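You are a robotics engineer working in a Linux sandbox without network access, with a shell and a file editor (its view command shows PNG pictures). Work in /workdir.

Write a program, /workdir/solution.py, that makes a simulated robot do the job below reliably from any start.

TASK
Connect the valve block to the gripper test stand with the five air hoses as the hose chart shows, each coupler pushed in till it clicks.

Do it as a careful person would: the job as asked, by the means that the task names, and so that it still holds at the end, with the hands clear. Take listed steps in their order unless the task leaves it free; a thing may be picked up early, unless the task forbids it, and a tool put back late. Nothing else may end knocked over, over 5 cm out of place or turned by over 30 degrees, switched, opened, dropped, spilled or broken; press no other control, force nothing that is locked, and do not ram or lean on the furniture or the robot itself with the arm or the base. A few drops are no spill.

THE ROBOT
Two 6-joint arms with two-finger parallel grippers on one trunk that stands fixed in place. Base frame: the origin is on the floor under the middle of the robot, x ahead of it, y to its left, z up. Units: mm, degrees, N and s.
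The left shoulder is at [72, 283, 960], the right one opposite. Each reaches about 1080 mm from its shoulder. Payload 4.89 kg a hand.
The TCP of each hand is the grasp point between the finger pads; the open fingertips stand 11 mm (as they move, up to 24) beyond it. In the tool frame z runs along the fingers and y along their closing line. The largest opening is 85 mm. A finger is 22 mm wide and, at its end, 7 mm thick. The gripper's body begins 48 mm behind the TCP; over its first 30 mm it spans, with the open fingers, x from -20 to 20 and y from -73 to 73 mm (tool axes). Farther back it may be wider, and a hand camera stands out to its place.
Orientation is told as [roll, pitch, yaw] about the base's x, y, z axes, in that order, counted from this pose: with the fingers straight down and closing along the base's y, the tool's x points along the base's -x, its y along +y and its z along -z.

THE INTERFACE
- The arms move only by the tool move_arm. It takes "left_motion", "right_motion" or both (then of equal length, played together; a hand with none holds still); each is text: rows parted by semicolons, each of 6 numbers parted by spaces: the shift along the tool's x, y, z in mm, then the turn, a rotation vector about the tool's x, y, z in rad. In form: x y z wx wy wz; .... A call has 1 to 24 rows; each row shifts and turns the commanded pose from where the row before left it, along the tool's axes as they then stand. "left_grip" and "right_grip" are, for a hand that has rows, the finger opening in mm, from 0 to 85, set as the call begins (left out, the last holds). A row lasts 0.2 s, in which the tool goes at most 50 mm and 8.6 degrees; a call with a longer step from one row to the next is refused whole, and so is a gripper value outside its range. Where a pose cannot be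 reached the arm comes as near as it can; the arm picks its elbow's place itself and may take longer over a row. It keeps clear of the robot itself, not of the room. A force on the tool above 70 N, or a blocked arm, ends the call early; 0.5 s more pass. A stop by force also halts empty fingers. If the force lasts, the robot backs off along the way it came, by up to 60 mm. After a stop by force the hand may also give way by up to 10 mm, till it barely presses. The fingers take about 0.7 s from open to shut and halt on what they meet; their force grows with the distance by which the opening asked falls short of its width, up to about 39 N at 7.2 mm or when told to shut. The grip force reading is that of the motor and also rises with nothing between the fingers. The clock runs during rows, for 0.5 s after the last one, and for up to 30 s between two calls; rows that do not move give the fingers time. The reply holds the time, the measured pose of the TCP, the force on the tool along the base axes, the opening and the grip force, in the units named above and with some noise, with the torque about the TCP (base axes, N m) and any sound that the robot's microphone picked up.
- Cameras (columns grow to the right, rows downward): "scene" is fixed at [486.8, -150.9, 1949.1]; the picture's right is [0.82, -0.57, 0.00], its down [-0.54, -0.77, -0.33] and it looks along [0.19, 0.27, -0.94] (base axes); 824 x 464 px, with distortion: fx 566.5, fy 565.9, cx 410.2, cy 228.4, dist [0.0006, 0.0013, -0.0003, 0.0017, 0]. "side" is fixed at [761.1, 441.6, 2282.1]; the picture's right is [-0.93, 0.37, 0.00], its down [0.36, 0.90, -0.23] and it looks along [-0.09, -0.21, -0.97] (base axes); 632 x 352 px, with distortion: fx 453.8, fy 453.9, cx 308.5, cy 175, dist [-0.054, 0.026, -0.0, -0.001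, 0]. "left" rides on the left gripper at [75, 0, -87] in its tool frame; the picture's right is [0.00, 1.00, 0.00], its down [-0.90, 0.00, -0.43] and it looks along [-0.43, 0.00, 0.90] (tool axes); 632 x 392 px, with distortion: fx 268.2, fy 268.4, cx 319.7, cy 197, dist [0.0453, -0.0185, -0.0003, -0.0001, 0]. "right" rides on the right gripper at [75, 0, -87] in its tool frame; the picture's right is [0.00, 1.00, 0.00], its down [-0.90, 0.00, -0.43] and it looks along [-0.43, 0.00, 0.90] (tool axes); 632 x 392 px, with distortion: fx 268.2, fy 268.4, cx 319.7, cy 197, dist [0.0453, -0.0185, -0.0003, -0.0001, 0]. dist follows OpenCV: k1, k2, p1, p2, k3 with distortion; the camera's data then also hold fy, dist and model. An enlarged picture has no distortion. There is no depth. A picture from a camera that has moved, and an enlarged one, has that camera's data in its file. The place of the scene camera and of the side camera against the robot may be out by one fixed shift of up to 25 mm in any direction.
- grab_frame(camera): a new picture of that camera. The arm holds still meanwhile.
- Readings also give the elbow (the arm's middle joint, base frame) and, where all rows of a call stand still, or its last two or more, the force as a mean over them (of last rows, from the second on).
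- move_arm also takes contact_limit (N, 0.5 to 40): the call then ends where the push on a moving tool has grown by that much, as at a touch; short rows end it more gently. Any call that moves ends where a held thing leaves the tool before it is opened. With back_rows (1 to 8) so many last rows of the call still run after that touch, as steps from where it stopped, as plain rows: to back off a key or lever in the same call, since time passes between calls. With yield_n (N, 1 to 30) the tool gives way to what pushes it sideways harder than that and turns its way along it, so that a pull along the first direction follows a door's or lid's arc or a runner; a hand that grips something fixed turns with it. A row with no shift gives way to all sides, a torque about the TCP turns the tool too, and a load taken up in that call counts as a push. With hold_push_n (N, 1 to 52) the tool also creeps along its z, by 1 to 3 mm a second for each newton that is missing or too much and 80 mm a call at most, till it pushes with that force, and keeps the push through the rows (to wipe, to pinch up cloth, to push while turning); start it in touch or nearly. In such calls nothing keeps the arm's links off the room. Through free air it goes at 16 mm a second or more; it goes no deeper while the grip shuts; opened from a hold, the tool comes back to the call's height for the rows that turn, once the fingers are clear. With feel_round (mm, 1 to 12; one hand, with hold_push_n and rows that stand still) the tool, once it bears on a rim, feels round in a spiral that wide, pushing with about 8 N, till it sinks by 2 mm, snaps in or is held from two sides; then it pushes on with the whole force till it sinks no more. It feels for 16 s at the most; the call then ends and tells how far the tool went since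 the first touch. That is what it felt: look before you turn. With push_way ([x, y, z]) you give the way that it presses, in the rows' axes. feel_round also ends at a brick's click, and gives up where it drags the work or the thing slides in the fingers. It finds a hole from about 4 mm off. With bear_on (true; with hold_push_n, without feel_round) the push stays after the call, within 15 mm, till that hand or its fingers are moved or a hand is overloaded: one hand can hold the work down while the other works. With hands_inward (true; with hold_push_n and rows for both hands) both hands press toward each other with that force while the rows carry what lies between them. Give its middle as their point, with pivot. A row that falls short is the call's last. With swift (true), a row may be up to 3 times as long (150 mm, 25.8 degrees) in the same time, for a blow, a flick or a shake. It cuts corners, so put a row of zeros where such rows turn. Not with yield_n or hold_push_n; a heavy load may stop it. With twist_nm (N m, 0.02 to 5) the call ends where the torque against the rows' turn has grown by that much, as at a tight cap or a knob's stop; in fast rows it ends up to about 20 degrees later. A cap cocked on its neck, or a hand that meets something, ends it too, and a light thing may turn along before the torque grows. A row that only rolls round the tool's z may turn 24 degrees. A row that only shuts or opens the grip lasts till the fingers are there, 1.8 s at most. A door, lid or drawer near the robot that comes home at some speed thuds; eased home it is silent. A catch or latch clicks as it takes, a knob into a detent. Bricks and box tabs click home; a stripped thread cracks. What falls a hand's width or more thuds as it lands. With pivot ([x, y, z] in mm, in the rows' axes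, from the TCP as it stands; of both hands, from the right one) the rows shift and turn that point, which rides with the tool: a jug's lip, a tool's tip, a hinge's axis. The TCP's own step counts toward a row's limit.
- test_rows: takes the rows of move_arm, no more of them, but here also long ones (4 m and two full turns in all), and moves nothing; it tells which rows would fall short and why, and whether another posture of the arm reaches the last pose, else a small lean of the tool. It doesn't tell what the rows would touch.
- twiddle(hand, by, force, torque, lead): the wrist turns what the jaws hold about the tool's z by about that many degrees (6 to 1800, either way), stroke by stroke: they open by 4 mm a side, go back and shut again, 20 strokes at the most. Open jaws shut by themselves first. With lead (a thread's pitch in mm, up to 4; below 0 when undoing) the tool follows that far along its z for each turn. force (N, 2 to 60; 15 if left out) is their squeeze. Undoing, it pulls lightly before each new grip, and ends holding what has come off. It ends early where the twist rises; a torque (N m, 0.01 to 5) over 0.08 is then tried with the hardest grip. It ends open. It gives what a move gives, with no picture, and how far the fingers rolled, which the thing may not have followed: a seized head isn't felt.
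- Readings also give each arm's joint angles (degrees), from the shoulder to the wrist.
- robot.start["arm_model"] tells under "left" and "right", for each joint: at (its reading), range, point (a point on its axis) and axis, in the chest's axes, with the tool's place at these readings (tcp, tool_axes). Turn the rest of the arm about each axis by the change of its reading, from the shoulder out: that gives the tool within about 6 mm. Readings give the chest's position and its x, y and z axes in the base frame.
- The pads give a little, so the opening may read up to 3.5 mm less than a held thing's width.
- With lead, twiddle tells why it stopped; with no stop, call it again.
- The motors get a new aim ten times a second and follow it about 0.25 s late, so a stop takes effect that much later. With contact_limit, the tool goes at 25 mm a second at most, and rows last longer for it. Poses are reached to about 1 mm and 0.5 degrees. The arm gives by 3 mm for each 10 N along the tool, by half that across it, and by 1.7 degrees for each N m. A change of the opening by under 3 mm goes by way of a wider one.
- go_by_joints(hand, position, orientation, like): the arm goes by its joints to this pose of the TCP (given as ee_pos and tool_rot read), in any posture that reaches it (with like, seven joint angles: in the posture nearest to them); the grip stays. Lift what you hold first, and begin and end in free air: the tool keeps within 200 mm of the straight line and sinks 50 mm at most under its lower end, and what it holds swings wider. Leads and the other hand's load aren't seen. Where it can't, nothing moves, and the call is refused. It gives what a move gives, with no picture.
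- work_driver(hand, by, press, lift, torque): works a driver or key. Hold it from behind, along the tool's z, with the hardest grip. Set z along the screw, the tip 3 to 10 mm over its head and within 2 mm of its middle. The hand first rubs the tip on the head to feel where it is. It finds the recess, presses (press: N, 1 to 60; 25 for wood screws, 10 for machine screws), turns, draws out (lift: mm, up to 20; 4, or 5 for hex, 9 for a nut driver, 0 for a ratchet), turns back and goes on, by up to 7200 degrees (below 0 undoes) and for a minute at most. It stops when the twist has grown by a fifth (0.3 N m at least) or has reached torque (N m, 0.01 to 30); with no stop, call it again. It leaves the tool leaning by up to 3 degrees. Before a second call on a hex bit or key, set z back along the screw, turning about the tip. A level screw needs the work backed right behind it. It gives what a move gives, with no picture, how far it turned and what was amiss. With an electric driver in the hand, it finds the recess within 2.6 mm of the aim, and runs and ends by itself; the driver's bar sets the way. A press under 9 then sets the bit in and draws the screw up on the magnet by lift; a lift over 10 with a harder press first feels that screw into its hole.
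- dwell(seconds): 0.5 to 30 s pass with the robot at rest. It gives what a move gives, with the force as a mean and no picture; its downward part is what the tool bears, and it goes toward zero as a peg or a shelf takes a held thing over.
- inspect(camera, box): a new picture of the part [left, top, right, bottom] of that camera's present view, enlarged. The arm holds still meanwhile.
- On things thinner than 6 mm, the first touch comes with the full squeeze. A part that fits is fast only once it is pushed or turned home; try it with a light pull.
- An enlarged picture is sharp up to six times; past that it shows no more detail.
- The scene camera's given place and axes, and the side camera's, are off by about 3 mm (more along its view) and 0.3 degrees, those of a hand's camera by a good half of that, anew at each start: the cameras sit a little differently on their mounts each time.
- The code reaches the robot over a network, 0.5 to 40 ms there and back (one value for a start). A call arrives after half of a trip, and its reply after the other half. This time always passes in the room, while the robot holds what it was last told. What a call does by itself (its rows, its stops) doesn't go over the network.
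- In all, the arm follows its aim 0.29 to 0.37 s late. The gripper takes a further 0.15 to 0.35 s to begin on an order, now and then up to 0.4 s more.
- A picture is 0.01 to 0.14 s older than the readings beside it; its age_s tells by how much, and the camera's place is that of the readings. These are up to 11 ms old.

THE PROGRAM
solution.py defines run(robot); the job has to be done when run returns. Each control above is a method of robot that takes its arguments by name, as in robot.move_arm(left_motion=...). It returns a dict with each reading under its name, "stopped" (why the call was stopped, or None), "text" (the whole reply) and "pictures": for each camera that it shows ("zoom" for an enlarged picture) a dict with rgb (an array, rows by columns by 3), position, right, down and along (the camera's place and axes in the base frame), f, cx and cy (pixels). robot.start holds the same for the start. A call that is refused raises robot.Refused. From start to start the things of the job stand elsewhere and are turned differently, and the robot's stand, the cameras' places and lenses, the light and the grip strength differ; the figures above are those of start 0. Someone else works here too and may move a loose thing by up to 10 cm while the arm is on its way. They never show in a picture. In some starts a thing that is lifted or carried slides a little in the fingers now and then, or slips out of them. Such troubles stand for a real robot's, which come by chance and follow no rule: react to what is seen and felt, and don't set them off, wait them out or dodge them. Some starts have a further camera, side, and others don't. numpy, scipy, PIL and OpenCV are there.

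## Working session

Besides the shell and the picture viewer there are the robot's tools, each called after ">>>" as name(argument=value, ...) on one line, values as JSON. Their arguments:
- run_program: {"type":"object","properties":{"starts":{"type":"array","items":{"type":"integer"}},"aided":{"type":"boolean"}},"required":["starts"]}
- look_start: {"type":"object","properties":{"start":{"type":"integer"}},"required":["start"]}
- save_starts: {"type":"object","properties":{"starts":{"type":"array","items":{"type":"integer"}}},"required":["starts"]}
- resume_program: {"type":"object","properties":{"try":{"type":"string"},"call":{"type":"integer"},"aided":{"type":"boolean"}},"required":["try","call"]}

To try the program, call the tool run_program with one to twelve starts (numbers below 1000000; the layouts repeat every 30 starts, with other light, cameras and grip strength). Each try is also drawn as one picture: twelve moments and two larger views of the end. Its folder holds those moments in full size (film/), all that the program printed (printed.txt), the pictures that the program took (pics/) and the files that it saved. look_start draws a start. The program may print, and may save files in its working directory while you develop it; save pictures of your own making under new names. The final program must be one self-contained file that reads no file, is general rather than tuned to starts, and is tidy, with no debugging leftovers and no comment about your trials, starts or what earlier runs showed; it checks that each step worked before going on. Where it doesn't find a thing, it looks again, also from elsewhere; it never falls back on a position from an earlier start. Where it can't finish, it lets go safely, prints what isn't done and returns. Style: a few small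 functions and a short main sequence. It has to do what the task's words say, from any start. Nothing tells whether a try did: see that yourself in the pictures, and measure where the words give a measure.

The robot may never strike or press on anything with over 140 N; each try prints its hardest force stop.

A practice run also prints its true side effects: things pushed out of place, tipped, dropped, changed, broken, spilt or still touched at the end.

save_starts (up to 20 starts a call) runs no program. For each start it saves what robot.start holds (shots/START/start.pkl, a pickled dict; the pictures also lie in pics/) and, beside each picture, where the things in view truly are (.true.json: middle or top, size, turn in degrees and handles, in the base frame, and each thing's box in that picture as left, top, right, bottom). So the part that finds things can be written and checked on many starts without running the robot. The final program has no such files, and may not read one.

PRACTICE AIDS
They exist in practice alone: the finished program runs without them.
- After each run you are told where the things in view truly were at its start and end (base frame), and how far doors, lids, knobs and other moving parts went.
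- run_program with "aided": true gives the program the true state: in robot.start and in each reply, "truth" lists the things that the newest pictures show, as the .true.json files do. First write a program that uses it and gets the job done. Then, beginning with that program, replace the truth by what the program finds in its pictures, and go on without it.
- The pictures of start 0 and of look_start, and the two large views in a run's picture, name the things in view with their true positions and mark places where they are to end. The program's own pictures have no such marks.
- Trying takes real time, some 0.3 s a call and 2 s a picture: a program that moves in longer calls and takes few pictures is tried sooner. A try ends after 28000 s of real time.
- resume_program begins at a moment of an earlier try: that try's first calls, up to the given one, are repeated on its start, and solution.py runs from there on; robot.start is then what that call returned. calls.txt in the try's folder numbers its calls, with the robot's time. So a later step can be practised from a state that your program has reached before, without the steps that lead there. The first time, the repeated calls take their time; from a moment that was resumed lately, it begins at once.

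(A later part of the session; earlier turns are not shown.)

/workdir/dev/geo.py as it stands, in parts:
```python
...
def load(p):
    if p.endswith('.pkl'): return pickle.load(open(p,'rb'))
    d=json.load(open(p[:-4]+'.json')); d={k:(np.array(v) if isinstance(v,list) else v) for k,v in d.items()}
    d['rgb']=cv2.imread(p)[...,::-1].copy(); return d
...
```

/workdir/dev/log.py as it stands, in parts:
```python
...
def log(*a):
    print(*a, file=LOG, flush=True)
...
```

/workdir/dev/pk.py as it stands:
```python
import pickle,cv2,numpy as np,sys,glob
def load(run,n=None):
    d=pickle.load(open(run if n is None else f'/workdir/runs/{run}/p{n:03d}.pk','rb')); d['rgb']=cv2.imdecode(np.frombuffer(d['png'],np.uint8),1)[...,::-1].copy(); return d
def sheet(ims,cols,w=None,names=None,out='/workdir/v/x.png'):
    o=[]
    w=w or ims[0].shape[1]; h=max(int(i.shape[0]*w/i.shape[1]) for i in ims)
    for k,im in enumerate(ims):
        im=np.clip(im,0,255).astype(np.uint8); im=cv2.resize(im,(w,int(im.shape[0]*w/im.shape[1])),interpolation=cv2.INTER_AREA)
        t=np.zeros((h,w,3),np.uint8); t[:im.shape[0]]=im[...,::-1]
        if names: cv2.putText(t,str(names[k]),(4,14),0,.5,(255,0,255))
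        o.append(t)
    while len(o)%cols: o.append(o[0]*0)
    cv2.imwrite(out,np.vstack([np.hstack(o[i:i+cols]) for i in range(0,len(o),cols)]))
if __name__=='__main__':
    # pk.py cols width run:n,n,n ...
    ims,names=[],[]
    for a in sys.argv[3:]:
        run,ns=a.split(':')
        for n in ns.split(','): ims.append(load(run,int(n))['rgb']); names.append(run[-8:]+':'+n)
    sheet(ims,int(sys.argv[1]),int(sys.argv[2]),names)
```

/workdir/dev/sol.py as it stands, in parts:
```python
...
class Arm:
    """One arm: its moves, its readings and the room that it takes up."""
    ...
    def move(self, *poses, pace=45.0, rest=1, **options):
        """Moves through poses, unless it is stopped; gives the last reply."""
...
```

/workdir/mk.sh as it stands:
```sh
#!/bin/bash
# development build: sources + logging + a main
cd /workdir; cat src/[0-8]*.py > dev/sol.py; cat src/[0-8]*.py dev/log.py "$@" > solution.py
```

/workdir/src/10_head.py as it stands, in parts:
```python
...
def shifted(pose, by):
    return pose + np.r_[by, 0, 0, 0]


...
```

View /workdir/v/x.png

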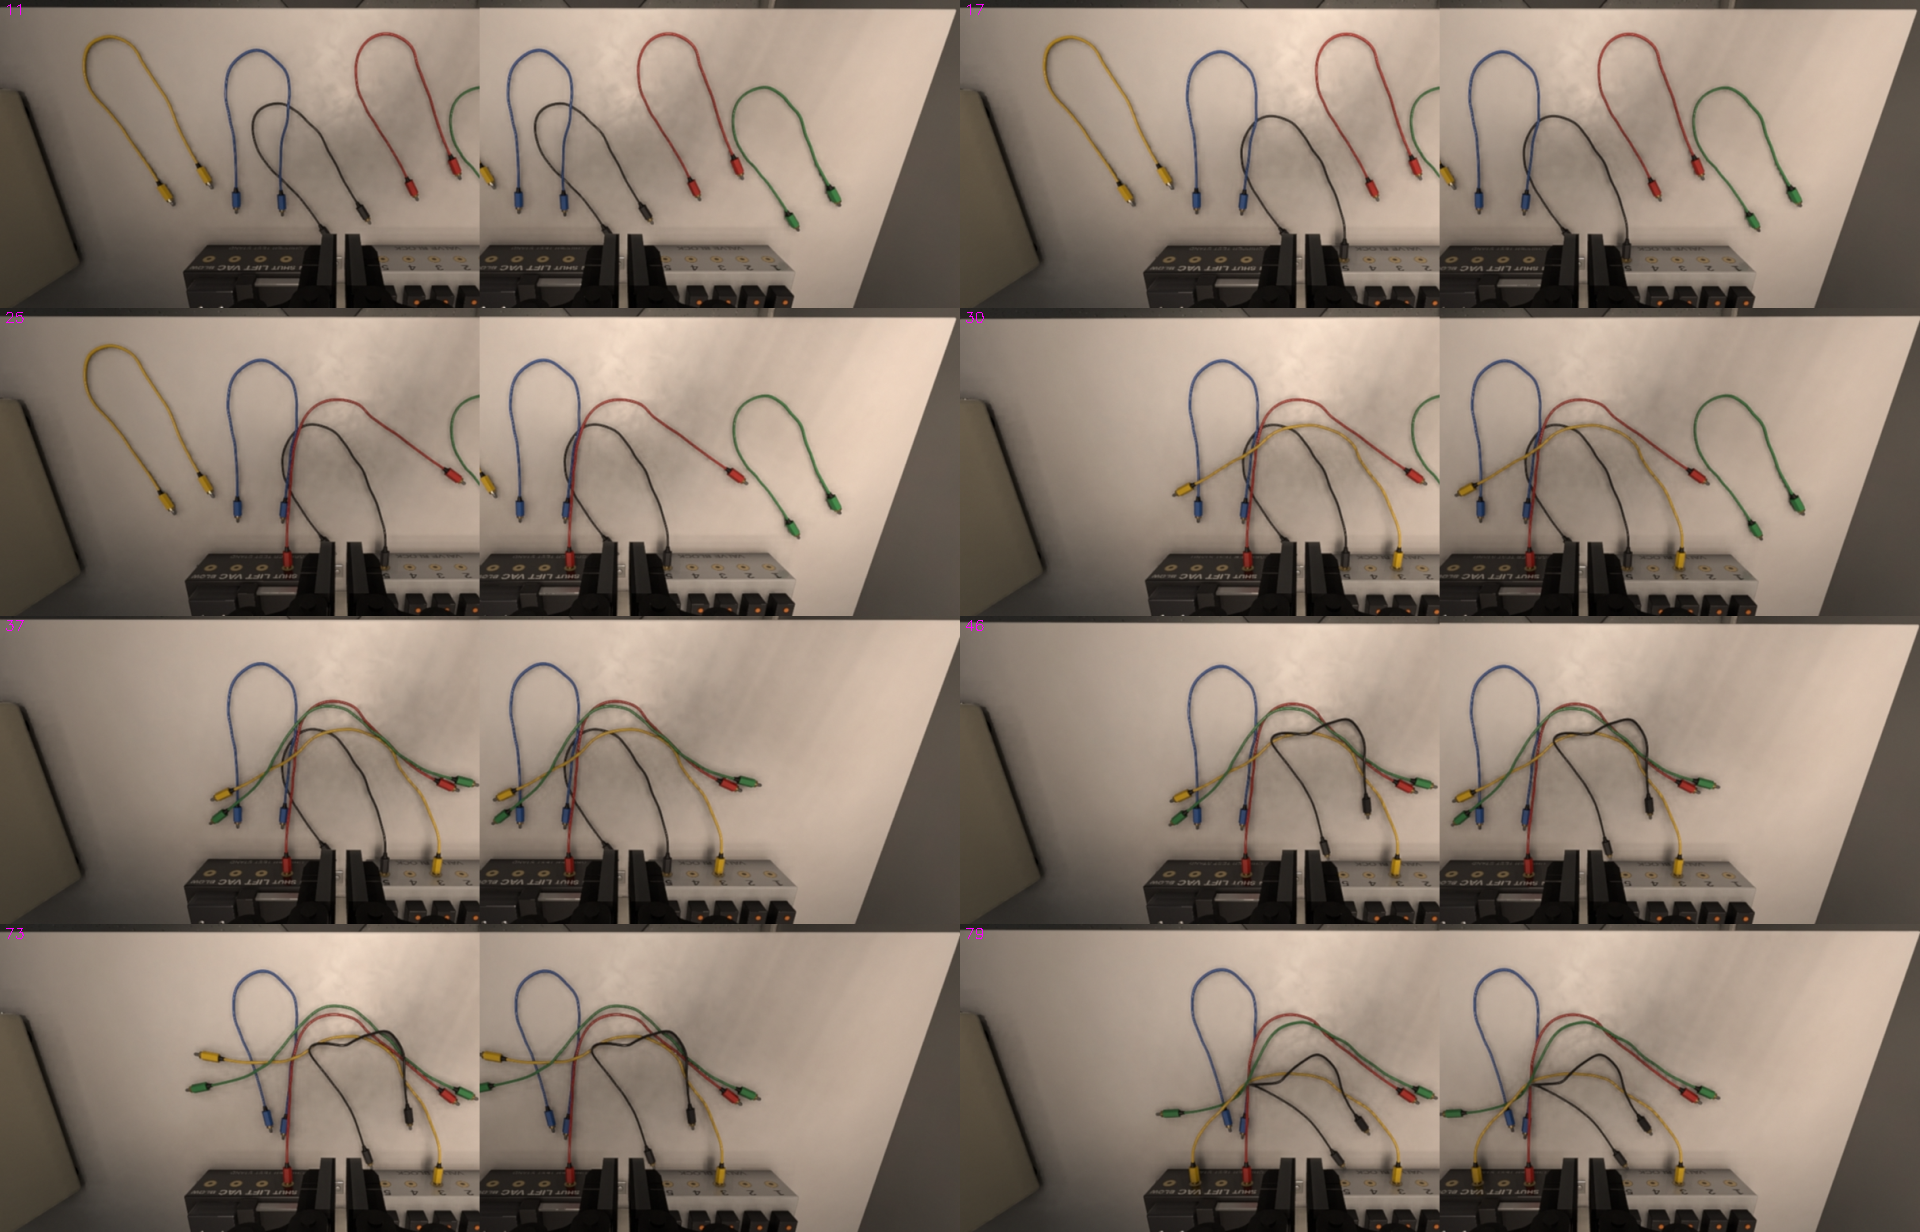

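```bash
cd /workdir && sed -e 's/head pan[^;]*$//' runs/013_start17/log.txt | awk '/^MOVE 7 /,/^MOVE 8 /' | cut -c1-220; echo ......;  sed -e 's/head pan[^;]*$//' runs/013_start17/log.txt | awk '/^MOVE 17 /,/^MOVE 18 /' | cut -c1-220; echo ......; sed -e 's/head pan[^;]*$//' runs/013_start17/log.txt | awk '/^MOVE 23 /,/^MOVE 28 /' | cut -c1-220; echo; sed -e 's/head pan[^;]*$//' runs/013_start17/log.txt | awk '/^MOVE 4 /,/^MOVE 5 /' | cut -c1-220
```

```text
MOVE 7 ('black', 1) left [557.8  67.1 866.3] -141 behind 220.0 0 0 0 spot (array([558.5, 100.3, 866.3]), -25)
  [157] t=277 l rows=21 {'left_grip': 18.0} [556.7, 67.6, 1001.4] [0.7, 0.5, -141.2] f [0.3, -0.1, -0.43] w 17.8 0.0
  [158] picture 45 left None
   closer [559.   65.6 866.3] -141 was [557.8  67.1 866.3] -141 room True reach True
  [159] t=279 l rows=6  [559.3, 63.9, 910.8] [0.7, 0.5, -141.2] f [0.1, -0.5, -0.5] w 17.8 0.0
  [160] t=280 l rows=2  [560.3, 64.2, 896.6] [0.7, 0.4, -141.2] f [0.5, -0.3, -0.8] w 17.8 0.0
  [161] t=281 l rows=2  [560.3, 64.1, 896.8] [0.7, 0.5, -141.2] f [-0.09, 0.03, -0.3] w 17.8 0.0
  [162] t=282 l rows=2  [558.9, 66.2, 900.6] [0.1, -0.4, -141.7] f [0.6, 0.1, 0.4] w 17.8 0.2
  [163] t=284 l rows=8 {'contact_limit': 6} [558.8, 65.9, 885.2] [0.1, -0.4, -141.7] f [-0.7, -1.1, -0.4] w 17.8 0.1
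  [164] t=286 l rows=1 {'left_grip': 0} [558.8, 65.9, 885.2] [0.1, -0.4, -141.7] f [0.21, 0.16, 0.1] w 2.9 30.2
  [165] t=290 l rows=17  [468.0, 99.3, 948.4] [-0.2, -0.2, -118.5] f [-0.2, 0.3, 0.8] w 2.9 30.3 heard: pop
  [166] t=294 l rows=16  [557.8, 102.5, 900.0] [-0.3, 0.2, -25.4] f [0.3, 0.5, 0.2] w 2.5 30.4
  [167] t=296 l rows=6 {'contact_limit': 6} [557.6, 102.2, 888.3] [-0.3, 0.2, -25.4] f [0.3, -0.2, -0.2] w 2.5 29.8
  [168] t=297 l rows=1 {'left_grip': 18.0} [557.6, 102.2, 888.4] [-0.3, 0.2, -25.4] f [0.1, -0.13, -0.05] w 17.7 0.1
  [169] t=299 l rows=7  [558.6, 102.8, 1005.0] [-0.3, 0.2, -25.4] f [0.6, -0.5, -0.4] w 17.7 0.0
  [170] t=301 l rows=7 {'left_grip': 4} [581.6, 62.5, 1208.6] [-0.2, 5.0, 0.0] f [-0.59, -0.19, 0.99] w 3.1 0.1
  [171] picture 46 left [0, 0, 330, 290]
  [172] picture 47 left [302, 0, 632, 290]
ENDS [('red', 0, [616.0, 223.0], 61, 13, True), ('yellow', 1, [630.0, -119.0], -66, 88, True), ('green', 0, [611.0, 250.0], 75, 88, True), ('green', 1, [667.0, -131.0], -54, 88, True), ('blue', 0, [664.0, -26.0], -10, 88
MOVE 8 ('blue', 0) left [662.2 -25.2 866.3] -10 behind 2.0 6 0 0 spot None
......
MOVE 17 ('yellow', 1) left [ 557.2 -125.5  866.3] -100 behind 2.0 6 0 0 spot None
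  [242] t=457 l rows=16 {'left_grip': 24.0} [556.4, -120.9, 1007.0] [-0.3, -6.0, -100.2] f [0.08, -0.52, -0.39] w 23.6 0.0
  [243] picture 75 left None
   closer [ 559.5 -128.6  866.3] -100 was [ 557.2 -125.5  866.3] -100 room True reach True
  [244] t=459 l rows=6  [559.0, -124.6, 918.0] [-0.3, -6.0, -100.1] f [-0.2, 0.5, 0.3] w 23.6 0.0
  [245] t=460 l rows=2  [559.0, -124.5, 903.5] [-0.3, -6.0, -100.1] f [-0.4, -0.3, 0.3] w 23.6 0.0
  [246] t=461 l rows=2  [559.0, -124.5, 903.4] [-0.3, -6.0, -100.1] f [0.17, -0.29, -0.03] w 23.6 0.1
  [247] t=462 l rows=2  [558.9, -127.1, 901.8] [0.2, -5.9, -100.2] f [0.7, 0.5, -0.5] w 23.6 0.0
  [248] t=465 l rows=8 {'contact_limit': 6} [560.1, -127.2, 885.3] [0.2, -5.9, -100.2] f [0.1, -0.4, -0.2] w 23.6 0.0
  [249] t=466 l rows=1 {'left_grip': 0} [560.0, -127.2, 885.5] [0.2, -5.9, -100.2] f [-0.48, 0.06, 0.69] w 13.6 30.2
  [250] picture 76 left [255, 195, 385, 300]
  [251] t=471 l rows=20  [661.9, -98.8, 946.1] [0.1, -6.4, -0.5] f [0.26, 0.22, -0.27] w 13.6 29.7
  [252] picture 77 left [255, 195, 385, 300]
   usual tip [-27.3   0.   22.1] 6
  [253] t=472 l rows=4  [712.4, -98.7, 924.4] [0.1, -6.3, -0.6] f [0.5, 0.4, -0.3] w 13.6 29.7
  [254] t=473 l rows=2  [712.2, -98.8, 924.6] [0.1, -6.4, -0.6] f [0.0, 0.29, -0.18] w 13.6 30.0
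  [255] t=474 l rows=2  [711.4, -100.1, 927.4] [0.0, -5.8, -0.1] f [-0.4, -0.4, -0.8] w 13.6 29.5
  [256] t=476 l rows=2  [711.3, -98.9, 926.2] [0.0, -5.8, -0.6] f [-0.3, -0.8, -0.8] w 13.6 30.0
  [257] t=479 l rows=18 {'contact_limit': 16} [722.6, -100.0, 928.8] [0.0, -6.0, -0.6] f [4.8, -0.5, 0.9] w 13.6 29.7 stopped in row 13 (left hand): the force on the tool changed by as much as was asked; the commanded po
   push depth 5.6 miss [ 5.6 -0.8  2.2]
  [258] t=481 l rows=9 {'contact_limit': 26} [725.8, -100.2, 928.9] [0.1, -5.8, -0.6] f [-9.42, 2.27, 4.26] w 13.6 29.7
   push depth 8.7 miss [ 8.7 -0.9  2.2]
  [259] t=484 l rows=10  [660.1, -98.4, 946.4] [-0.3, -5.8, -0.3] f [-0.26, 0.4, -0.19] w 13.6 29.8
  [260] picture 78 left [255, 195, 385, 300]
   usual tip [-27.3   0.   22.1] 6
  [261] t=486 l rows=4  [709.4, -99.1, 928.7] [-0.3, -5.9, -0.3] f [0.0, 0.6, -0.1] w 13.6 29.8
  [262] t=487 l rows=2  [709.3, -99.1, 928.7] [-0.3, -5.8, -0.3] f [0.11, -0.06, -0.14] w 13.6 29.2
  [263] t=488 l rows=2  [712.4, -99.3, 927.8] [0.2, -5.8, -0.4] f [-0.1, 0.1, -0.5] w 13.6 29.7
  [264] t=492 l rows=17 {'contact_limit': 16} [727.5, -100.0, 928.3] [0.1, -5.6, -0.6] f [-8.92, -0.7, 4.06] w 13.6 29.5 heard: snap
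   push depth 10.4 miss [10.4 -0.7  1.4]
  [265] t=494 l rows=1 {'left_grip': 22.6} [727.5, -100.0, 928.3] [0.1, -5.6, -0.6] f [-0.11, 0.02, 0.15] w 22.6 0.0
  [266] t=496 l rows=6  [722.7, -98.0, 1002.7] [0.2, -6.1, -0.6] f [0.4, 0.6, 0.6] w 22.6 0.0
  [267] t=499 l rows=9 {'left_grip': 4} [581.8, 59.7, 1206.3] [0.1, 5.0, -0.1] f [-0.93, 0.59, 0.35] w 5.1 0.1
  [268] picture 79 left [0, 0, 330, 290]
  [269] picture 80 left [302, 0, 632, 290]
ENDS [('red', 0, [618.0, 225.0], 57, 88, True), ('green', 0, [613.0, 252.0], 66, 70, True), ('green', 1, [644.0, -138.0], -86, 88, True), ('blue', 0, [529.0, -2.0], -7, 64, False), ('blue', 1, [652.0, -52.0], 8, 64, True
MOVE 18 ('red', 0) left [531.9 102.4 866.3] 54 behind 150.0 0 0 0 spot (array([642.3, 227.7, 866.3]), 86)
......
MOVE 23 ('green', 1) right [595.2  13.6 866.3] -54 behind 100.0 10 0 0 spot (array([466.3, 160.5, 866.3]), -62)
  [334] t=622 l rows=9  [395.6, 334.6, 1270.2] [-0.2, -0.2, -0.4] f [-0.3, -0.2, -0.1] w 4.1 0.0
  [335] t=625 r rows=13 {'right_grip': 18.0} [595.3, 16.2, 1003.6] [-0.4, -10.0, -54.2] f [0.51, 0.88, -0.08] w 18.0 0.1
  [336] picture 98 right None
   closer [594.4  13.  866.3] -54 was [595.2  13.6 866.3] -54 room True reach True
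  [337] t=627 r rows=6  [594.1, 15.2, 913.0] [-0.4, -10.0, -54.3] f [-0.8, 0.3, 0.1] w 18.0 0.1
  [338] t=628 r rows=2  [594.0, 15.4, 899.2] [-0.4, -10.0, -54.3] f [0.2, 1.0, 0.4] w 18.0 0.1
  [339] t=629 r rows=2  [594.0, 15.4, 899.2] [-0.4, -10.0, -54.2] f [-0.33, 0.3, 0.23] w 18.0 0.0
  [340] t=630 r rows=2  [591.8, 16.4, 901.4] [0.3, -9.9, -54.4] f [-0.2, -1.3, 0.4] w 18.0 0.1
  [341] t=633 r rows=8 {'contact_limit': 6} [591.9, 16.9, 885.7] [0.3, -9.9, -54.4] f [0.0, -0.5, 2.0] w 18.6 0.1
  [342] t=634 r rows=1 {'right_grip': 0} [591.9, 16.9, 885.6] [0.2, -9.8, -54.4] f [-1.24, -0.24, 2.89] w 2.8 29.8
  [343] t=638 r rows=19  [465.2, 164.3, 901.4] [0.3, -9.9, -61.7] f [2.0, 0.6, 0.1] w 2.8 29.6 heard: pop
  [344] t=640 r rows=6 {'contact_limit': 6} [465.3, 164.5, 888.1] [0.3, -9.9, -61.7] f [1.8, 0.1, 0.3] w 2.8 30.0
  [345] t=642 r rows=1 {'right_grip': 18.0} [465.3, 164.5, 888.1] [0.3, -9.9, -61.7] f [0.35, 0.06, -0.14] w 18.5 0.1
  [346] t=644 r rows=7  [464.9, 163.3, 1003.7] [0.3, -9.9, -61.7] f [-0.2, -0.3, -0.2] w 18.5 0.2

MOVE 4 ('green', 1) left [696.5 339.6 866.3] 39 behind 2.0 6 0 0 spot None
  [108] t=184 l rows=11 {'left_grip': 24.0} [695.1, 339.4, 1006.0] [0.0, -5.8, 38.7] f [0.71, 0.35, -0.15] w 23.6 0.1
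  [109] picture 32 left None
   closer [653.5 397.6 866.3] 37 was [696.5 339.6 866.3] 39 room True reach True
   closer [696.1 341.8 866.3] 37 was [696.5 339.6 866.3] 39 room True reach True
  [110] t=187 l rows=6  [694.4, 340.7, 916.1] [0.1, -5.8, 36.5] f [-0.4, -0.3, -0.2] w 23.6 0.0
  [111] t=188 l rows=2  [694.3, 340.8, 901.8] [0.1, -5.8, 36.5] f [-0.4, 0.8, 0.0] w 23.6 0.0
  [112] t=190 l rows=8 {'contact_limit': 6} [695.1, 339.8, 886.7] [0.1, -5.8, 36.5] f [0.4, -0.5, -0.6] w 23.6 0.1
  [113] t=192 l rows=1 {'left_grip': 0} [695.1, 339.8, 886.9] [0.0, -5.8, 36.5] f [-0.09, -0.23, 0.5] w 14.0 29.9
  [114] picture 33 left [255, 195, 385, 300]
  [115] t=195 l rows=15  [663.3, 144.9, 951.4] [-0.2, -5.5, 21.5] f [-0.1, -0.1, -0.8] w 14.0 30.0
  [116] t=199 l rows=15  [659.2, -139.6, 950.6] [-0.3, -6.0, -0.7] f [-0.2, -0.27, -0.04] w 14.0 29.3
  [117] picture 34 left [255, 195, 385, 300]
   usual tip [-27.7   0.   23.5] 6
  [118] t=201 l rows=4  [708.7, -139.5, 930.4] [-0.3, -5.6, -0.7] f [-0.2, 0.3, 0.3] w 14.0 29.9
  [119] t=202 l rows=2  [708.7, -139.5, 930.5] [-0.3, -5.6, -0.7] f [0.0, 0.04, -0.1] w 14.0 29.5
  [120] t=203 l rows=2  [711.7, -140.5, 928.6] [0.2, -6.1, -0.3] f [-0.1, 0.5, 0.2] w 14.0 30.2
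  [121] t=204 l rows=2  [711.6, -138.7, 927.4] [-0.3, -6.2, -0.3] f [-0.4, 0.3, 0.0] w 14.0 29.9
  [122] t=207 l rows=17 {'contact_limit': 16} [716.9, -139.5, 926.9] [-0.1, -5.7, -0.3] f [-2.4, 0.1, 0.7] w 14.0 30.0 stopped in row 12 (left hand): the force on the tool changed by as much as was asked; the commanded p
   push depth 0.6 miss [ 0.6 -0.2 -1.3]
  [123] t=209 l rows=9  [661.4, -137.9, 947.6] [-0.2, -6.2, -0.6] f [-0.08, 0.2, -0.37] w 12.6 29.6
  [124] picture 35 left [255, 195, 385, 300]
   usual tip [-27.7   0.   23.5] 6
  [125] t=211 l rows=4  [712.0, -137.5, 928.2] [-0.2, -6.3, -0.6] f [-0.3, -0.3, -0.4] w 12.6 29.7
  [126] t=212 l rows=2  [711.9, -137.5, 928.3] [-0.2, -6.2, -0.6] f [-0.04, -0.06, -0.2] w 12.6 29.5
  [127] t=213 l rows=2  [710.8, -139.9, 930.1] [0.2, -6.2, -0.4] f [-0.1, 0.4, 1.0] w 12.6 29.8
  [128] t=214 l rows=2  [711.6, -138.8, 928.9] [0.2, -6.2, -0.4] f [0.6, 0.9, -0.1] w 12.6 29.5
  [129] t=217 l rows=17 {'contact_limit': 16} [717.1, -139.8, 929.8] [0.0, -5.4, -0.4] f [-1.7, -0.5, 0.2] w 12.6 30.1 stopped in row 12 (left hand): the force on the tool changed by as much as was asked; the commanded p
   push depth 0.7 miss [ 0.7 -0.5  1.5]
  [130] t=220 l rows=9  [660.7, -140.4, 948.0] [0.0, -6.5, -0.4] f [-0.22, 0.03, -0.2] w 12.6 29.9
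  [131] picture 36 left [255, 195, 385, 300]
   usual tip [-27.7   0.   23.5] 6
  [132] t=221 l rows=4  [711.9, -140.0, 926.2] [0.0, -6.5, -0.4] f [-0.1, -0.5, -0.8] w 12.6 29.7
  [133] t=222 l rows=2  [711.8, -140.0, 926.2] [0.0, -6.5, -0.4] f [-0.12, -0.05, -0.54] w 12.6 29.1
  [134] t=223 l rows=2  [711.8, -139.8, 926.6] [0.0, -6.0, -0.4] f [0.5, -0.4, 0.1] w 12.6 29.8
  [135] t=224 l rows=2  [711.7, -138.3, 926.8] [0.0, -6.0, -0.4] f [0.3, -0.2, 0.0] w 12.6 29.8
  [136] t=227 l rows=17 {'contact_limit': 16} [717.3, -137.9, 926.3] [0.3, -5.4, -0.4] f [-2.2, -0.2, 1.1] w 12.6 29.7 stopped in row 12 (left hand): the force on the tool changed by as much as was asked; the commanded p
   push depth 0.9 miss [ 0.9  1.6 -2. ]
  [137] t=230 l rows=9  [661.6, -139.4, 947.6] [-0.2, -6.6, -0.4] f [-0.2, 0.08, -0.09] w 12.6 30.0
  [138] t=231 l rows=1 {'left_grip': 21.6} [661.6, -139.4, 947.6] [-0.2, -6.6, -0.4] f [0.13, -0.08, -0.08] w 21.0 0.2
  [139] t=233 l rows=5  [652.6, -138.9, 1003.2] [-0.2, -6.6, -0.4] f [0.0, 0.0, 0.4] w 21.0 0.1
TROUBLE the coupler did not click
  [140] t=235 l rows=9 {'left_grip': 4} [579.7, 61.6, 1205.9] [-0.2, 4.2, -0.1] f [-0.77, 0.69, 0.36] w 4.7 0.0
  [141] picture 37 left [0, 0, 330, 290]
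  [142] picture 38 left [302, 0, 632, 290]
ENDS [('red', 0, [616.0, 222.0], 63, 12, True), ('yellow', 1, [630.0, -118.0], -65, 88, True), ('green', 0, [611.0, 250.0], 76, 88, True), ('green', 1, [666.0, -129.0], -55, 88, True), ('blue', 0, [664.0, -26.0], -7, 88,
MOVE 5 ('yellow', 1) left [594.4 -46.7 866.3] -61 behind 80.0 0 0 0 spot (array([588.9, 110.5, 866.3]), -41)
```

```bash
cd /workdir && python dev/pk.py 4 480 013_start17:14,15,16,23,24,28,29,33,34,35,36,76,77,78,91,92
```

```text
(no output)
```

View /workdir/v/x.png

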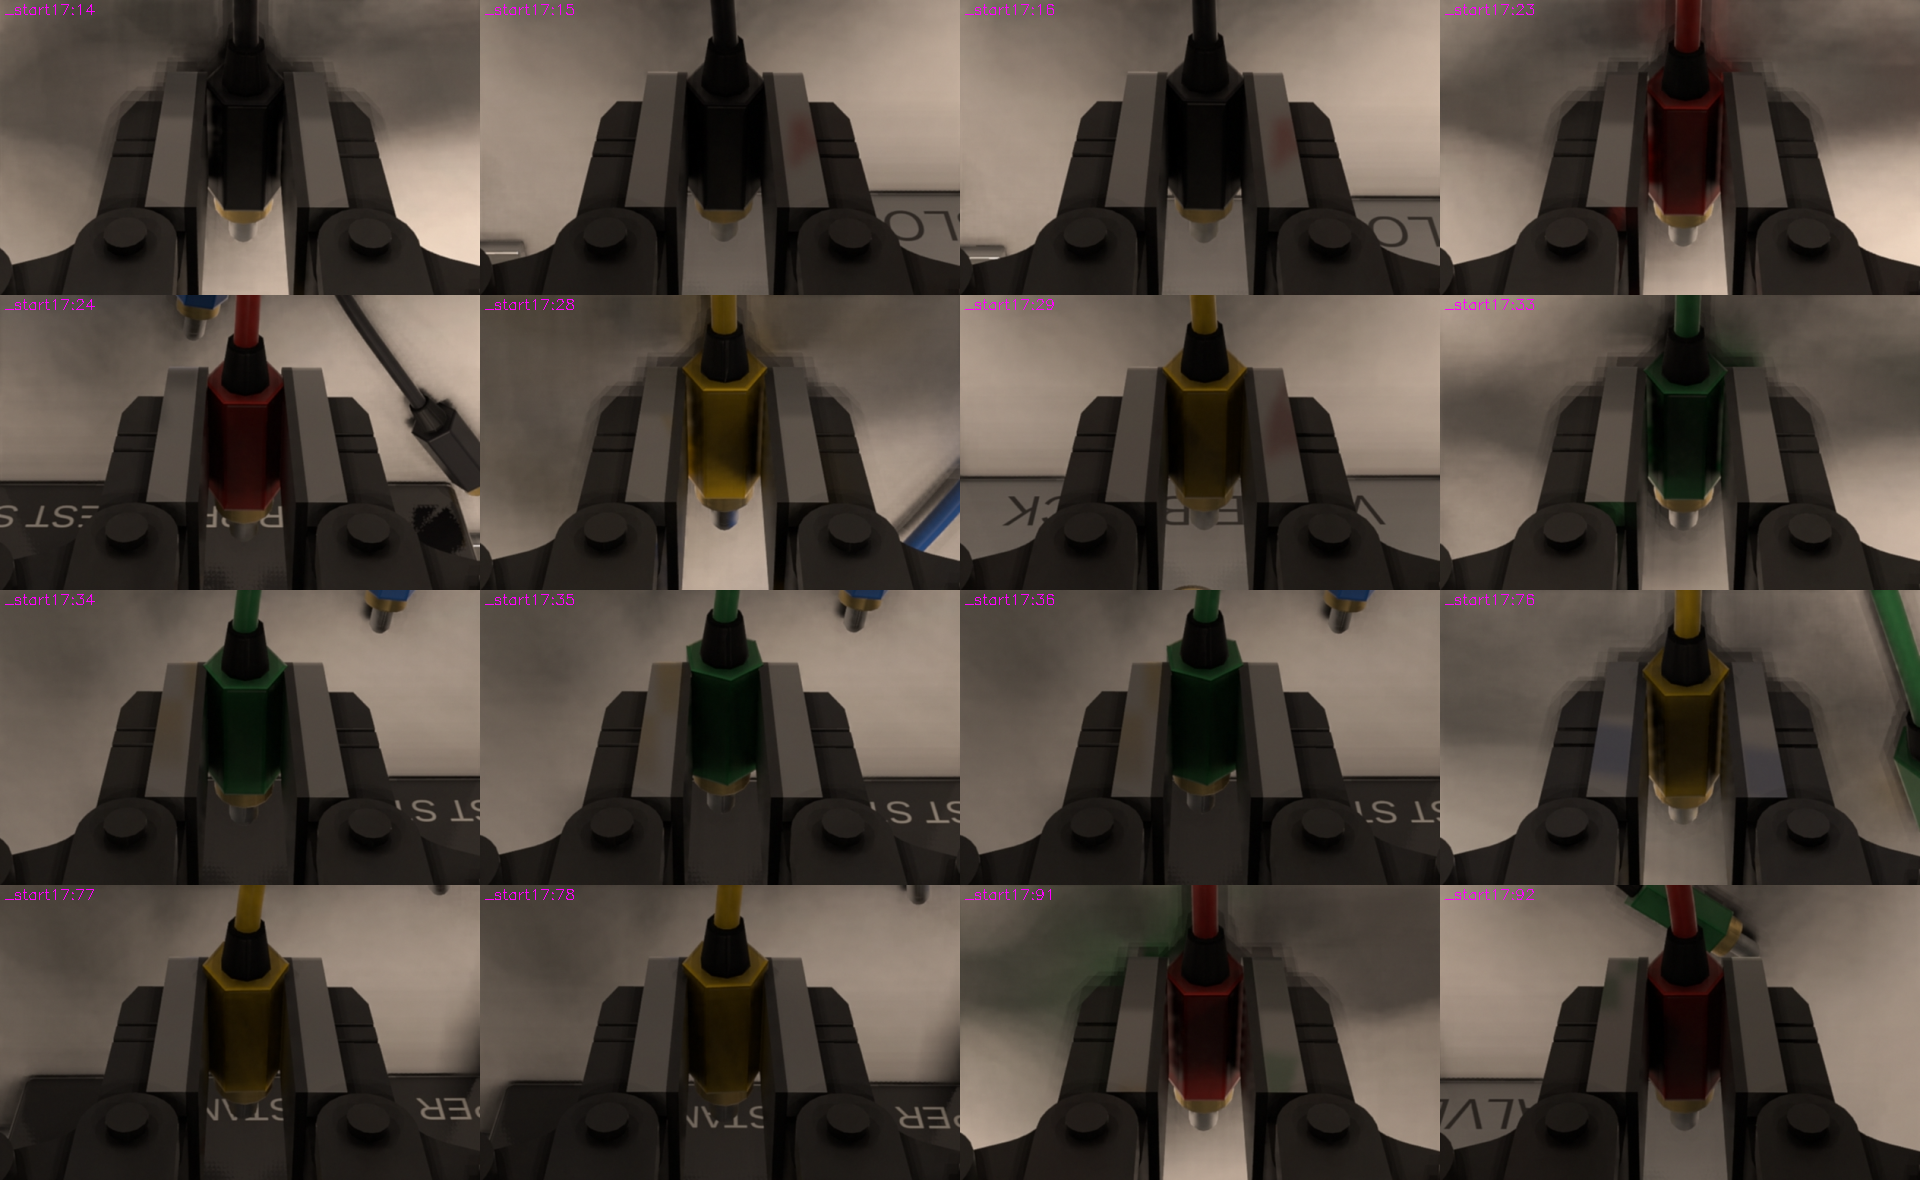

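```bash
cd /workdir && cat > dev/m_small.py <<'EOF'

def run(robot):
    arm = Arm(robot, "left")
    def step(name, goal, **kw):
        r = arm.move(goal, **kw)
        log(f'{name:14s}', 'err', np.array2string(arm.pose - goal, precision=2), 'q', r['left_joint angles'])
    P = np.array([640, 100, 1000, 0, 6, 0.])
    step('arrive', P)
    step('stay', P, rest=6)
    for axis, d, n in ((0, 2, 4), (0, -2, 4), (1, 1, 4), (1, -1, 4), (2, 1, 4), (2, -1, 4), (5, .3, 3), (5, -.3, 3)):
        for i in range(n):
            g = arm.aim.copy(); g[axis] += d; step(f'{axis} {d}', g)
    for pace in (20, 5, 1.5):
        for k in range(2):
            step('back', shifted(P, (-30, 0, 10)), pace=20)
            step(f'fwd {pace}', P, pace=pace)
            step(f'on', shifted(P, (10, 0, 0)), pace=1.2)
            step(f'on cl', shifted(P, (20, 0, 0)), pace=1.2, contact_limit=10)
    for k in range(2):
        step('up', shifted(P, (0, 0, 40)), pace=20)
        step('down', shifted(P, (0, 0, 15)), pace=20)
        step('down slow', P, pace=2.5)
        step('down slow', shifted(P, (0, 0, -15)), pace=2.5, contact_limit=10)
EOF
./mk.sh dev/m_small.py
```

```text
(no output)
```

>>> run_program(starts=[17])

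```text
start 17: the program ran to its end; ended at 112 s after 64 calls; force stops 0; side effects: none; picture: runs/014_start17/film.png
truly, at the start (base frame, mm): green air hose middle [576.0, 294.0, 863.0]; green coupler middle [655.0, 401.0, 866.0], turned -52.0 degrees; green coupler middle [699.0, 343.0, 866.0], turned -52.0 degrees; red air hose middle [515.0, 147.0, 863.0]; red coupler middle [610.0, 240.0, 866.0], turned -61.0 degrees; red coupler middle [644.0, 177.0, 866.0], turned -61.0 degrees; black air hose middle [599.0, 2.0, 863.0]; black coupler middle [686.0, 102.0, 866.0], turned -58.0 degrees; black coupler middle [725.0, 42.0, 866.0], turned -58.0 degrees; blue air hose middle [539.0, -57.0, 864.0]; blue coupler middle [669.0, -30.0, 866.0], turned -91.0 degrees; blue coupler middle [665.0, -103.0, 866.0], turned -96.0 degrees; yellow air hose middle [520.0, -229.0, 863.0]; yellow coupler middle [624.0, -146.0, 866.0], turned -67.0 degrees; yellow coupler middle [653.0, -212.0, 866.0], turned -67.0 degrees
truly, at the end (base frame, mm): green air hose middle [576.0, 294.0, 863.0]; green coupler middle [655.0, 401.0, 866.0], turned -52.0 degrees; green coupler middle [699.0, 343.0, 866.0], turned -52.0 degrees; red air hose middle [515.0, 147.0, 863.0]; red coupler middle [610.0, 240.0, 866.0], turned -61.0 degrees; red coupler middle [644.0, 177.0, 866.0], turned -61.0 degrees; black air hose middle [599.0, 2.0, 863.0]; black coupler middle [686.0, 102.0, 866.0], turned -58.0 degrees; black coupler middle [725.0, 42.0, 866.0], turned -58.0 degrees; blue air hose middle [539.0, -57.0, 864.0]; blue coupler middle [669.0, -30.0, 866.0], turned -91.0 degrees; blue coupler middle [665.0, -103.0, 866.0], turned -96.0 degrees; yellow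 air hose middle [520.0, -229.0, 863.0]; yellow coupler middle [624.0, -146.0, 866.0], turned -67.0 degrees; yellow coupler middle [653.0, -212.0, 866.0], turned -67.0 degrees; hose chart middle [883.0, 54.0, 1019.0], turned -91.0 degrees
```

```bash
cd /workdir && cat runs/014_start17/log.txt
```

```text
arrive         err [ 0.6  -0.8   2.4  -0.21 -0.1  -0.1 ] q [17.9, 21.4, 0.0, 86.8, 113.8, 91.7, 17.6]
stay           err [ 0.7  -0.6   2.5  -0.21 -0.1  -0.1 ] q [17.8, 21.4, 0.0, 86.8, 113.9, 91.6, 17.5]
0 2            err [ 0.5  -0.3   1.4  -0.21 -0.1  -0.1 ] q [17.8, 21.6, 0.0, 86.6, 113.9, 91.6, 17.5]
0 2            err [ 0.2  -0.1   1.4  -0.21 -0.1  -0.1 ] q [17.7, 21.8, 0.0, 86.3, 113.8, 91.6, 17.4]
0 2            err [-0.1   1.    0.6  -0.22 -0.1  -0.2 ] q [17.6, 22.0, 0.0, 86.2, 113.9, 91.6, 17.3]
0 2            err [ 0.1   1.1   0.5  -0.21 -0.1  -0.1 ] q [17.5, 22.2, 0.0, 85.9, 113.8, 91.6, 17.2]
0 -2           err [ 0.2   1.    0.3  -0.21 -0.1  -0.1 ] q [17.6, 22.0, 0.0, 86.2, 113.9, 91.6, 17.3]
0 -2           err [ 0.1   0.8   0.4  -0.22 -0.1  -0.2 ] q [17.6, 21.8, 0.0, 86.6, 114.0, 91.6, 17.3]
0 -2           err [ 0.    0.5   0.5  -0.22 -0.1  -0.2 ] q [17.7, 21.6, 0.0, 86.9, 114.1, 91.6, 17.4]
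0 -2           err [-0.1   0.7   0.5  -0.22 -0.1  -0.2 ] q [17.8, 21.3, 0.0, 87.2, 114.2, 91.6, 17.5]
1 1            err [ 0.    0.6   0.4  -0.22 -0.1  -0.2 ] q [17.7, 21.3, 0.0, 87.3, 114.2, 91.6, 17.4]
1 1            err [-0.1   0.7   0.3  -0.22 -0.1  -0.2 ] q [17.6, 21.2, 0.0, 87.4, 114.3, 91.6, 17.3]
1 1            err [-0.1   0.7   0.5  -0.22 -0.1  -0.2 ] q [17.5, 21.1, 0.0, 87.5, 114.3, 91.6, 17.2]
1 1            err [-0.3   0.7   0.6  -0.22 -0.1  -0.2 ] q [17.4, 21.0, 0.0, 87.6, 114.3, 91.6, 17.1]
1 -1           err [-0.3   0.6  -0.3  -0.21 -0.1  -0.1 ] q [17.5, 21.2, 0.0, 87.6, 114.4, 91.6, 17.2]
1 -1           err [-0.1   0.2   0.4  -0.21 -0.1  -0.1 ] q [17.6, 21.2, 0.0, 87.3, 114.3, 91.6, 17.3]
1 -1           err [ 0.    0.2   0.4  -0.21 -0.1  -0.1 ] q [17.7, 21.3, 0.0, 87.3, 114.2, 91.6, 17.4]
1 -1           err [ 0.    1.3   0.4  -0.22 -0.1  -0.2 ] q [17.7, 21.3, 0.0, 87.3, 114.2, 91.6, 17.4]
2 1            err [ 0.    1.3  -0.6  -0.21 -0.1  -0.1 ] q [17.7, 21.3, 0.0, 87.3, 114.2, 91.6, 17.4]
2 1            err [-0.1   0.2  -0.7  -0.21 -0.1  -0.1 ] q [17.8, 21.3, 0.0, 87.1, 114.1, 91.6, 17.5]
2 1            err [ 0.    0.9   0.   -0.21 -0.1  -0.1 ] q [17.7, 21.2, 0.0, 87.0, 113.8, 91.6, 17.4]
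2 1            err [ 0.1   0.9   0.1  -0.21 -0.1  -0.1 ] q [17.7, 21.2, 0.0, 86.9, 113.7, 91.6, 17.4]
2 -1           err [ 0.1   0.9   0.1  -0.21 -0.1  -0.1 ] q [17.7, 21.2, 0.0, 86.9, 113.8, 91.6, 17.4]
2 -1           err [ 0.1   0.7   0.1  -0.21 -0.1  -0.1 ] q [17.7, 21.3, 0.0, 87.0, 114.0, 91.6, 17.4]
2 -1           err [ 0.    0.9   0.   -0.21 -0.1  -0.1 ] q [17.7, 21.3, 0.0, 87.1, 114.1, 91.6, 17.4]
2 -1           err [ 0.1  -0.2   0.   -0.21 -0.1  -0.1 ] q [17.8, 21.4, 0.0, 87.1, 114.2, 91.6, 17.5]
5 0.3          err [-0.3   0.6  -0.1  -0.26 -0.1   0.1 ] q [17.9, 21.5, 0.0, 87.0, 114.0, 92.1, 17.6]
5 0.3          err [-0.2   0.6  -0.1  -0.26 -0.1  -0.2 ] q [17.9, 21.5, 0.0, 87.0, 114.0, 92.1, 17.6]
5 0.3          err [-0.3   0.5  -0.1  -0.21 -0.2  -0.  ] q [18.1, 21.6, 0.0, 86.7, 113.7, 92.6, 17.7]
5 -0.3         err [-0.2   0.5  -0.1  -0.21 -0.1   0.3 ] q [18.1, 21.6, 0.0, 86.7, 113.7, 92.6, 17.7]
5 -0.3         err [-0.2   0.6   0.   -0.27 -0.1  -0.  ] q [17.9, 21.5, 0.0, 87.0, 114.0, 92.1, 17.6]
5 -0.3         err [-0.2   0.7   0.   -0.22 -0.1  -0.2 ] q [17.7, 21.3, 0.0, 87.2, 114.3, 91.6, 17.4]
back           err [ 0.4   1.2  -1.3  -0.22 -0.1  -0.2 ] q [18.6, 17.6, 0.0, 91.1, 114.4, 91.7, 18.3]
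fwd 20         err [-0.1   0.9   0.3  -0.21 -0.1  -0.1 ] q [17.8, 21.4, 0.0, 87.2, 114.2, 91.6, 17.4]
on             err [ 0.1   0.3   0.2  -0.22 -0.1  -0.2 ] q [17.5, 22.5, 0.0, 85.6, 113.7, 91.6, 17.2]
on cl          err [ 0.    0.5   0.   -0.22 -0.1  -0.2 ] q [17.2, 23.7, 0.0, 83.9, 113.3, 91.6, 16.9]
back           err [-0.6   1.6   0.4  -0.22 -0.1  -0.2 ] q [18.6, 17.4, 0.0, 91.1, 114.2, 91.7, 18.3]
fwd 20         err [ 0.8   1.3   0.6  -0.22 -0.1  -0.2 ] q [17.7, 21.4, 0.0, 87.1, 114.1, 91.6, 17.4]
on             err [-0.2   0.1   0.6  -0.22 -0.1  -0.2 ] q [17.6, 22.5, 0.0, 85.5, 113.7, 91.6, 17.2]
on cl          err [-0.3   0.3   1.3  -0.22 -0.1  -0.2 ] q [17.3, 23.6, 0.0, 83.9, 113.1, 91.6, 16.9]
back           err [-0.2   1.7  -0.1  -0.22 -0.1  -0.2 ] q [18.6, 17.4, 0.0, 91.1, 114.3, 91.7, 18.2]
fwd 5          err [ 0.    0.7   0.3  -0.22 -0.1  -0.2 ] q [17.8, 21.3, 0.0, 87.2, 114.3, 91.6, 17.4]
on             err [-0.4   0.5   0.9  -0.22 -0.1  -0.2 ] q [17.5, 22.4, 0.0, 85.6, 113.7, 91.6, 17.2]
on cl          err [-0.4   0.7   1.3  -0.22 -0.1  -0.2 ] q [17.2, 23.5, 0.0, 83.9, 113.1, 91.6, 16.9]
back           err [ 0.2  -1.    1.   -0.22 -0.1  -0.2 ] q [18.8, 17.6, 0.0, 90.7, 114.0, 91.7, 18.5]
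fwd 5          err [ 0.1   1.4   0.5  -0.22 -0.1  -0.2 ] q [17.7, 21.3, 0.0, 87.2, 114.2, 91.6, 17.4]
on             err [-0.2   0.8   0.4  -0.22 -0.1  -0.2 ] q [17.5, 22.5, 0.0, 85.6, 113.8, 91.6, 17.2]
on cl          err [-0.8   1.    1.2  -0.22 -0.1  -0.2 ] q [17.2, 23.5, 0.0, 83.9, 113.1, 91.6, 16.9]
back           err [ 0.5   0.3   0.9  -0.22 -0.1  -0.2 ] q [18.7, 17.6, 0.0, 90.7, 114.0, 91.7, 18.3]
fwd 1.5        err [-0.7  -0.4   1.3  -0.22 -0.1  -0.2 ] q [17.9, 21.3, 0.0, 87.1, 114.1, 91.6, 17.5]
on             err [-0.7   0.4   1.1  -0.22 -0.1  -0.2 ] q [17.5, 22.4, 0.0, 85.6, 113.7, 91.6, 17.2]
on cl          err [-1.   -0.2   1.3  -0.21 -0.1  -0.1 ] q [17.3, 23.5, 0.0, 83.9, 113.1, 91.6, 17.0]
back           err [-1.6   1.    1.2  -0.22 -0.1  -0.2 ] q [18.7, 17.3, 0.0, 91.0, 114.0, 91.7, 18.4]
fwd 1.5        err [-1.    1.4   1.   -0.22 -0.1  -0.2 ] q [17.7, 21.2, 0.0, 87.4, 114.2, 91.6, 17.4]
on             err [-0.7   0.4   1.7  -0.22 -0.1  -0.2 ] q [17.5, 22.3, 0.0, 85.5, 113.6, 91.6, 17.2]
on cl          err [-0.7  -0.1   1.7  -0.22 -0.1  -0.2 ] q [17.3, 23.5, 0.0, 83.8, 113.0, 91.6, 17.0]
up             err [-0.4   0.7   2.   -0.22 -0.1  -0.2 ] q [17.8, 19.8, 0.0, 83.1, 108.5, 91.6, 17.5]
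down           err [-1.1   0.5   1.2  -0.21 -0.1  -0.1 ] q [17.8, 20.6, 0.0, 85.8, 112.1, 91.6, 17.5]
down slow      err [-1.1   0.4   2.5  -0.22 -0.1  -0.2 ] q [17.8, 21.2, 0.0, 87.1, 114.0, 91.6, 17.5]
down slow      err [-0.2   0.5   3.   -0.22 -0.1  -0.2 ] q [17.8, 21.9, 0.0, 88.3, 115.9, 91.6, 17.5]
up             err [-1.2   0.5   2.2  -0.22 -0.1  -0.2 ] q [17.8, 19.7, 0.0, 83.2, 108.5, 91.6, 17.5]
down           err [-0.3  -0.5   2.1  -0.21 -0.1  -0.1 ] q [17.9, 20.7, 0.0, 85.5, 111.9, 91.6, 17.6]
down slow      err [-0.5   0.4   2.7  -0.22 -0.1  -0.2 ] q [17.8, 21.2, 0.0, 87.0, 113.9, 91.6, 17.5]
down slow      err [ 0.5   0.4   2.9  -0.22 -0.1  -0.2 ] q [17.8, 22.0, 0.0, 88.2, 115.9, 91.6, 17.4]
```

```bash
cd /workdir && cat dev/truth.py; ls shots | tr '\n' ' '; ls shots/0 shots/0/pics; cat > dev/lay.py <<'EOF'
import sys,json,glob; sys.path.insert(0,'dev')
import numpy as np,cv2
for s in range(30):
    T={}
    for f in glob.glob(f'shots/{s}/pics/*.true.json'):
        d=json.load(open(f)); d=d if isinstance(d,list) else d.get('things',d)
        for t in d: T[(t['name'],tuple(t.get('centre',t.get('middle',[0]))))]=t
    if s==0: print({k[0] for k in T}); print(list(T.values())[:3])
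EOF
python dev/lay.py
```

```text
import json,glob,numpy as np
def couplers(S):
    out=[]
    for f in sorted(glob.glob(f'shots/{S}/pics/*.true.json')):
        d=json.load(open(f)); d=d if isinstance(d,list) else d.get('things',d)
        for t in d:
            if 'coupler' in t['name'] and 'yaw' in t:
                y=t['yaw']+90; c=np.array(t['centre'])-3*np.array([np.cos(np.radians(y)),np.sin(np.radians(y)),0])
                if not any(np.linalg.norm(c-o[1])<3 for o in out): out.append((t['name'].split()[0],c,y))
    return out
0 1 10 1000 11 12 13 14 15 16 17 18 19 2 20 2001 21 22 23 24 25 26 27 28 29 3 30 30002 31 32 33 4 400003 5 6 60 61 7 8 9 shots/0:
pics
start.pkl

shots/0/pics:
000_left.json
000_left.png
000_left.true.json
000_right.json
000_right.png
000_right.true.json
000_scene.json
000_scene.png
000_scene.true.json
000_side.json
000_side.png
000_side.true.json
{'blue coupler', 'black air hose', 'yellow coupler', 'yellow air hose', 'blue air hose', 'red coupler', 'red air hose', 'black coupler', 'green air hose', 'green coupler'}
[{'name': 'green air hose', 'centre': [739.0, 338.0, 863.0], 'corners': [[849.0, 362.0, 866.0], [812.0, 424.0, 866.0], [656.0, 320.0, 862.0], [679.0, 276.0, 862.0]], 'top_z': 866.0, 'box': [290, 185, 367, 271]}, {'name': 'green coupler', 'centre': [830.0, 435.0, 866.0], 'size': [14.0, 12.0, 46.0], 'yaw': -59.0, 'tilt': 90, 'foot_top_z': [860.0, 872.0], 'box': [364, 256, 376, 272]}, {'name': 'green coupler', 'centre': [867.0, 373.0, 866.0], 'size': [14.0, 12.0, 46.0], 'yaw': -59.0, 'tilt': 90, 'foot_top_z': [860.0, 872.0], 'box': [334, 269, 346, 285]}]
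```

```bash
cd /workdir && ls runs/010_start12 runs/012_start13 runs/009_start0; cat dev/m_survey.py; python - <<'EOF'
import sys; sys.path.insert(0,'dev')
import pk,glob
ims=[];names=[]
for s in range(12,24):
    fs=sorted(glob.glob(f'runs/010_start{s}/p*.pk'))
    print(s,len(fs),end='; ')
EOF
```

```text
runs/009_start0:
box.pkl
box.png
calls.txt
chart.pkl
chart.png
film.png
front.pkl
front.png
printed.txt
rig.pkl
rig.png
solution.py
t0.pkl
t0.png
t1.pkl
t1.png
t2.pkl
t2.png

runs/010_start12:
calls.txt
film.png
log.txt
printed.txt
solution.py

runs/012_start13:
calls.txt
film.png
log.txt
p001.pk
p002.pk
p003.pk
p004.pk
p005.pk
p006.pk
p007.pk
p008.pk
p009.pk
p010.pk
p011.pk
p012.pk
printed.txt
solution.py
def run(robot):
    robot = Spy(robot)
    L, R = Arm(robot, 'left'), Arm(robot, 'right')
    R.go(R.home, grip=85)
    L.go(np.array([600, 130, 1120, 0, 45, 0.]), grip=85, rest=2)
    f = L.look(); blocks = find_blocks(f)
    z = L.look([130, 30, 510, 265])
    blocks = [fit_block(b, sight_rings(f, b) + sight_rings(z, b)) for b in blocks]
    log(blocks)
    mid = (blocks[0].middle + blocks[1].middle) / 2
    def measure(arm, b, dy):
        S = []
        for back, up in ((45, 110), (110, 70)):
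            arm.go(pose_at(b.middle + (-back, dy, up), pitch=6), rest=2)
            v = arm.look([140, 120, 500, 343]); s = sight_rings(v, b); S += s
            log(arm.name, len(s), fit_block(b, s) if len(s) > 2 else None)
        log(arm.name, 'both', fit_block(b, S))
    measure(L, blocks[0], 0); measure(L, blocks[1], 40)
    L.go(pose_at(mid + (-170, -15, 300), pitch=-5), rest=2)
    L.look(); L.look([0, 0, 330, 260]); L.look([302, 0, 632, 260]); L.look([0, 0, 330, 204]); 
    L.go(L.home)
    measure(R, blocks[1], 0)
    R.go(R.home)
12 0; 13 0; 14 0; 15 0; 16 0; 17 0; 18 0; 19 0; 20 0; 21 0; 22 0; 23 0; 
```

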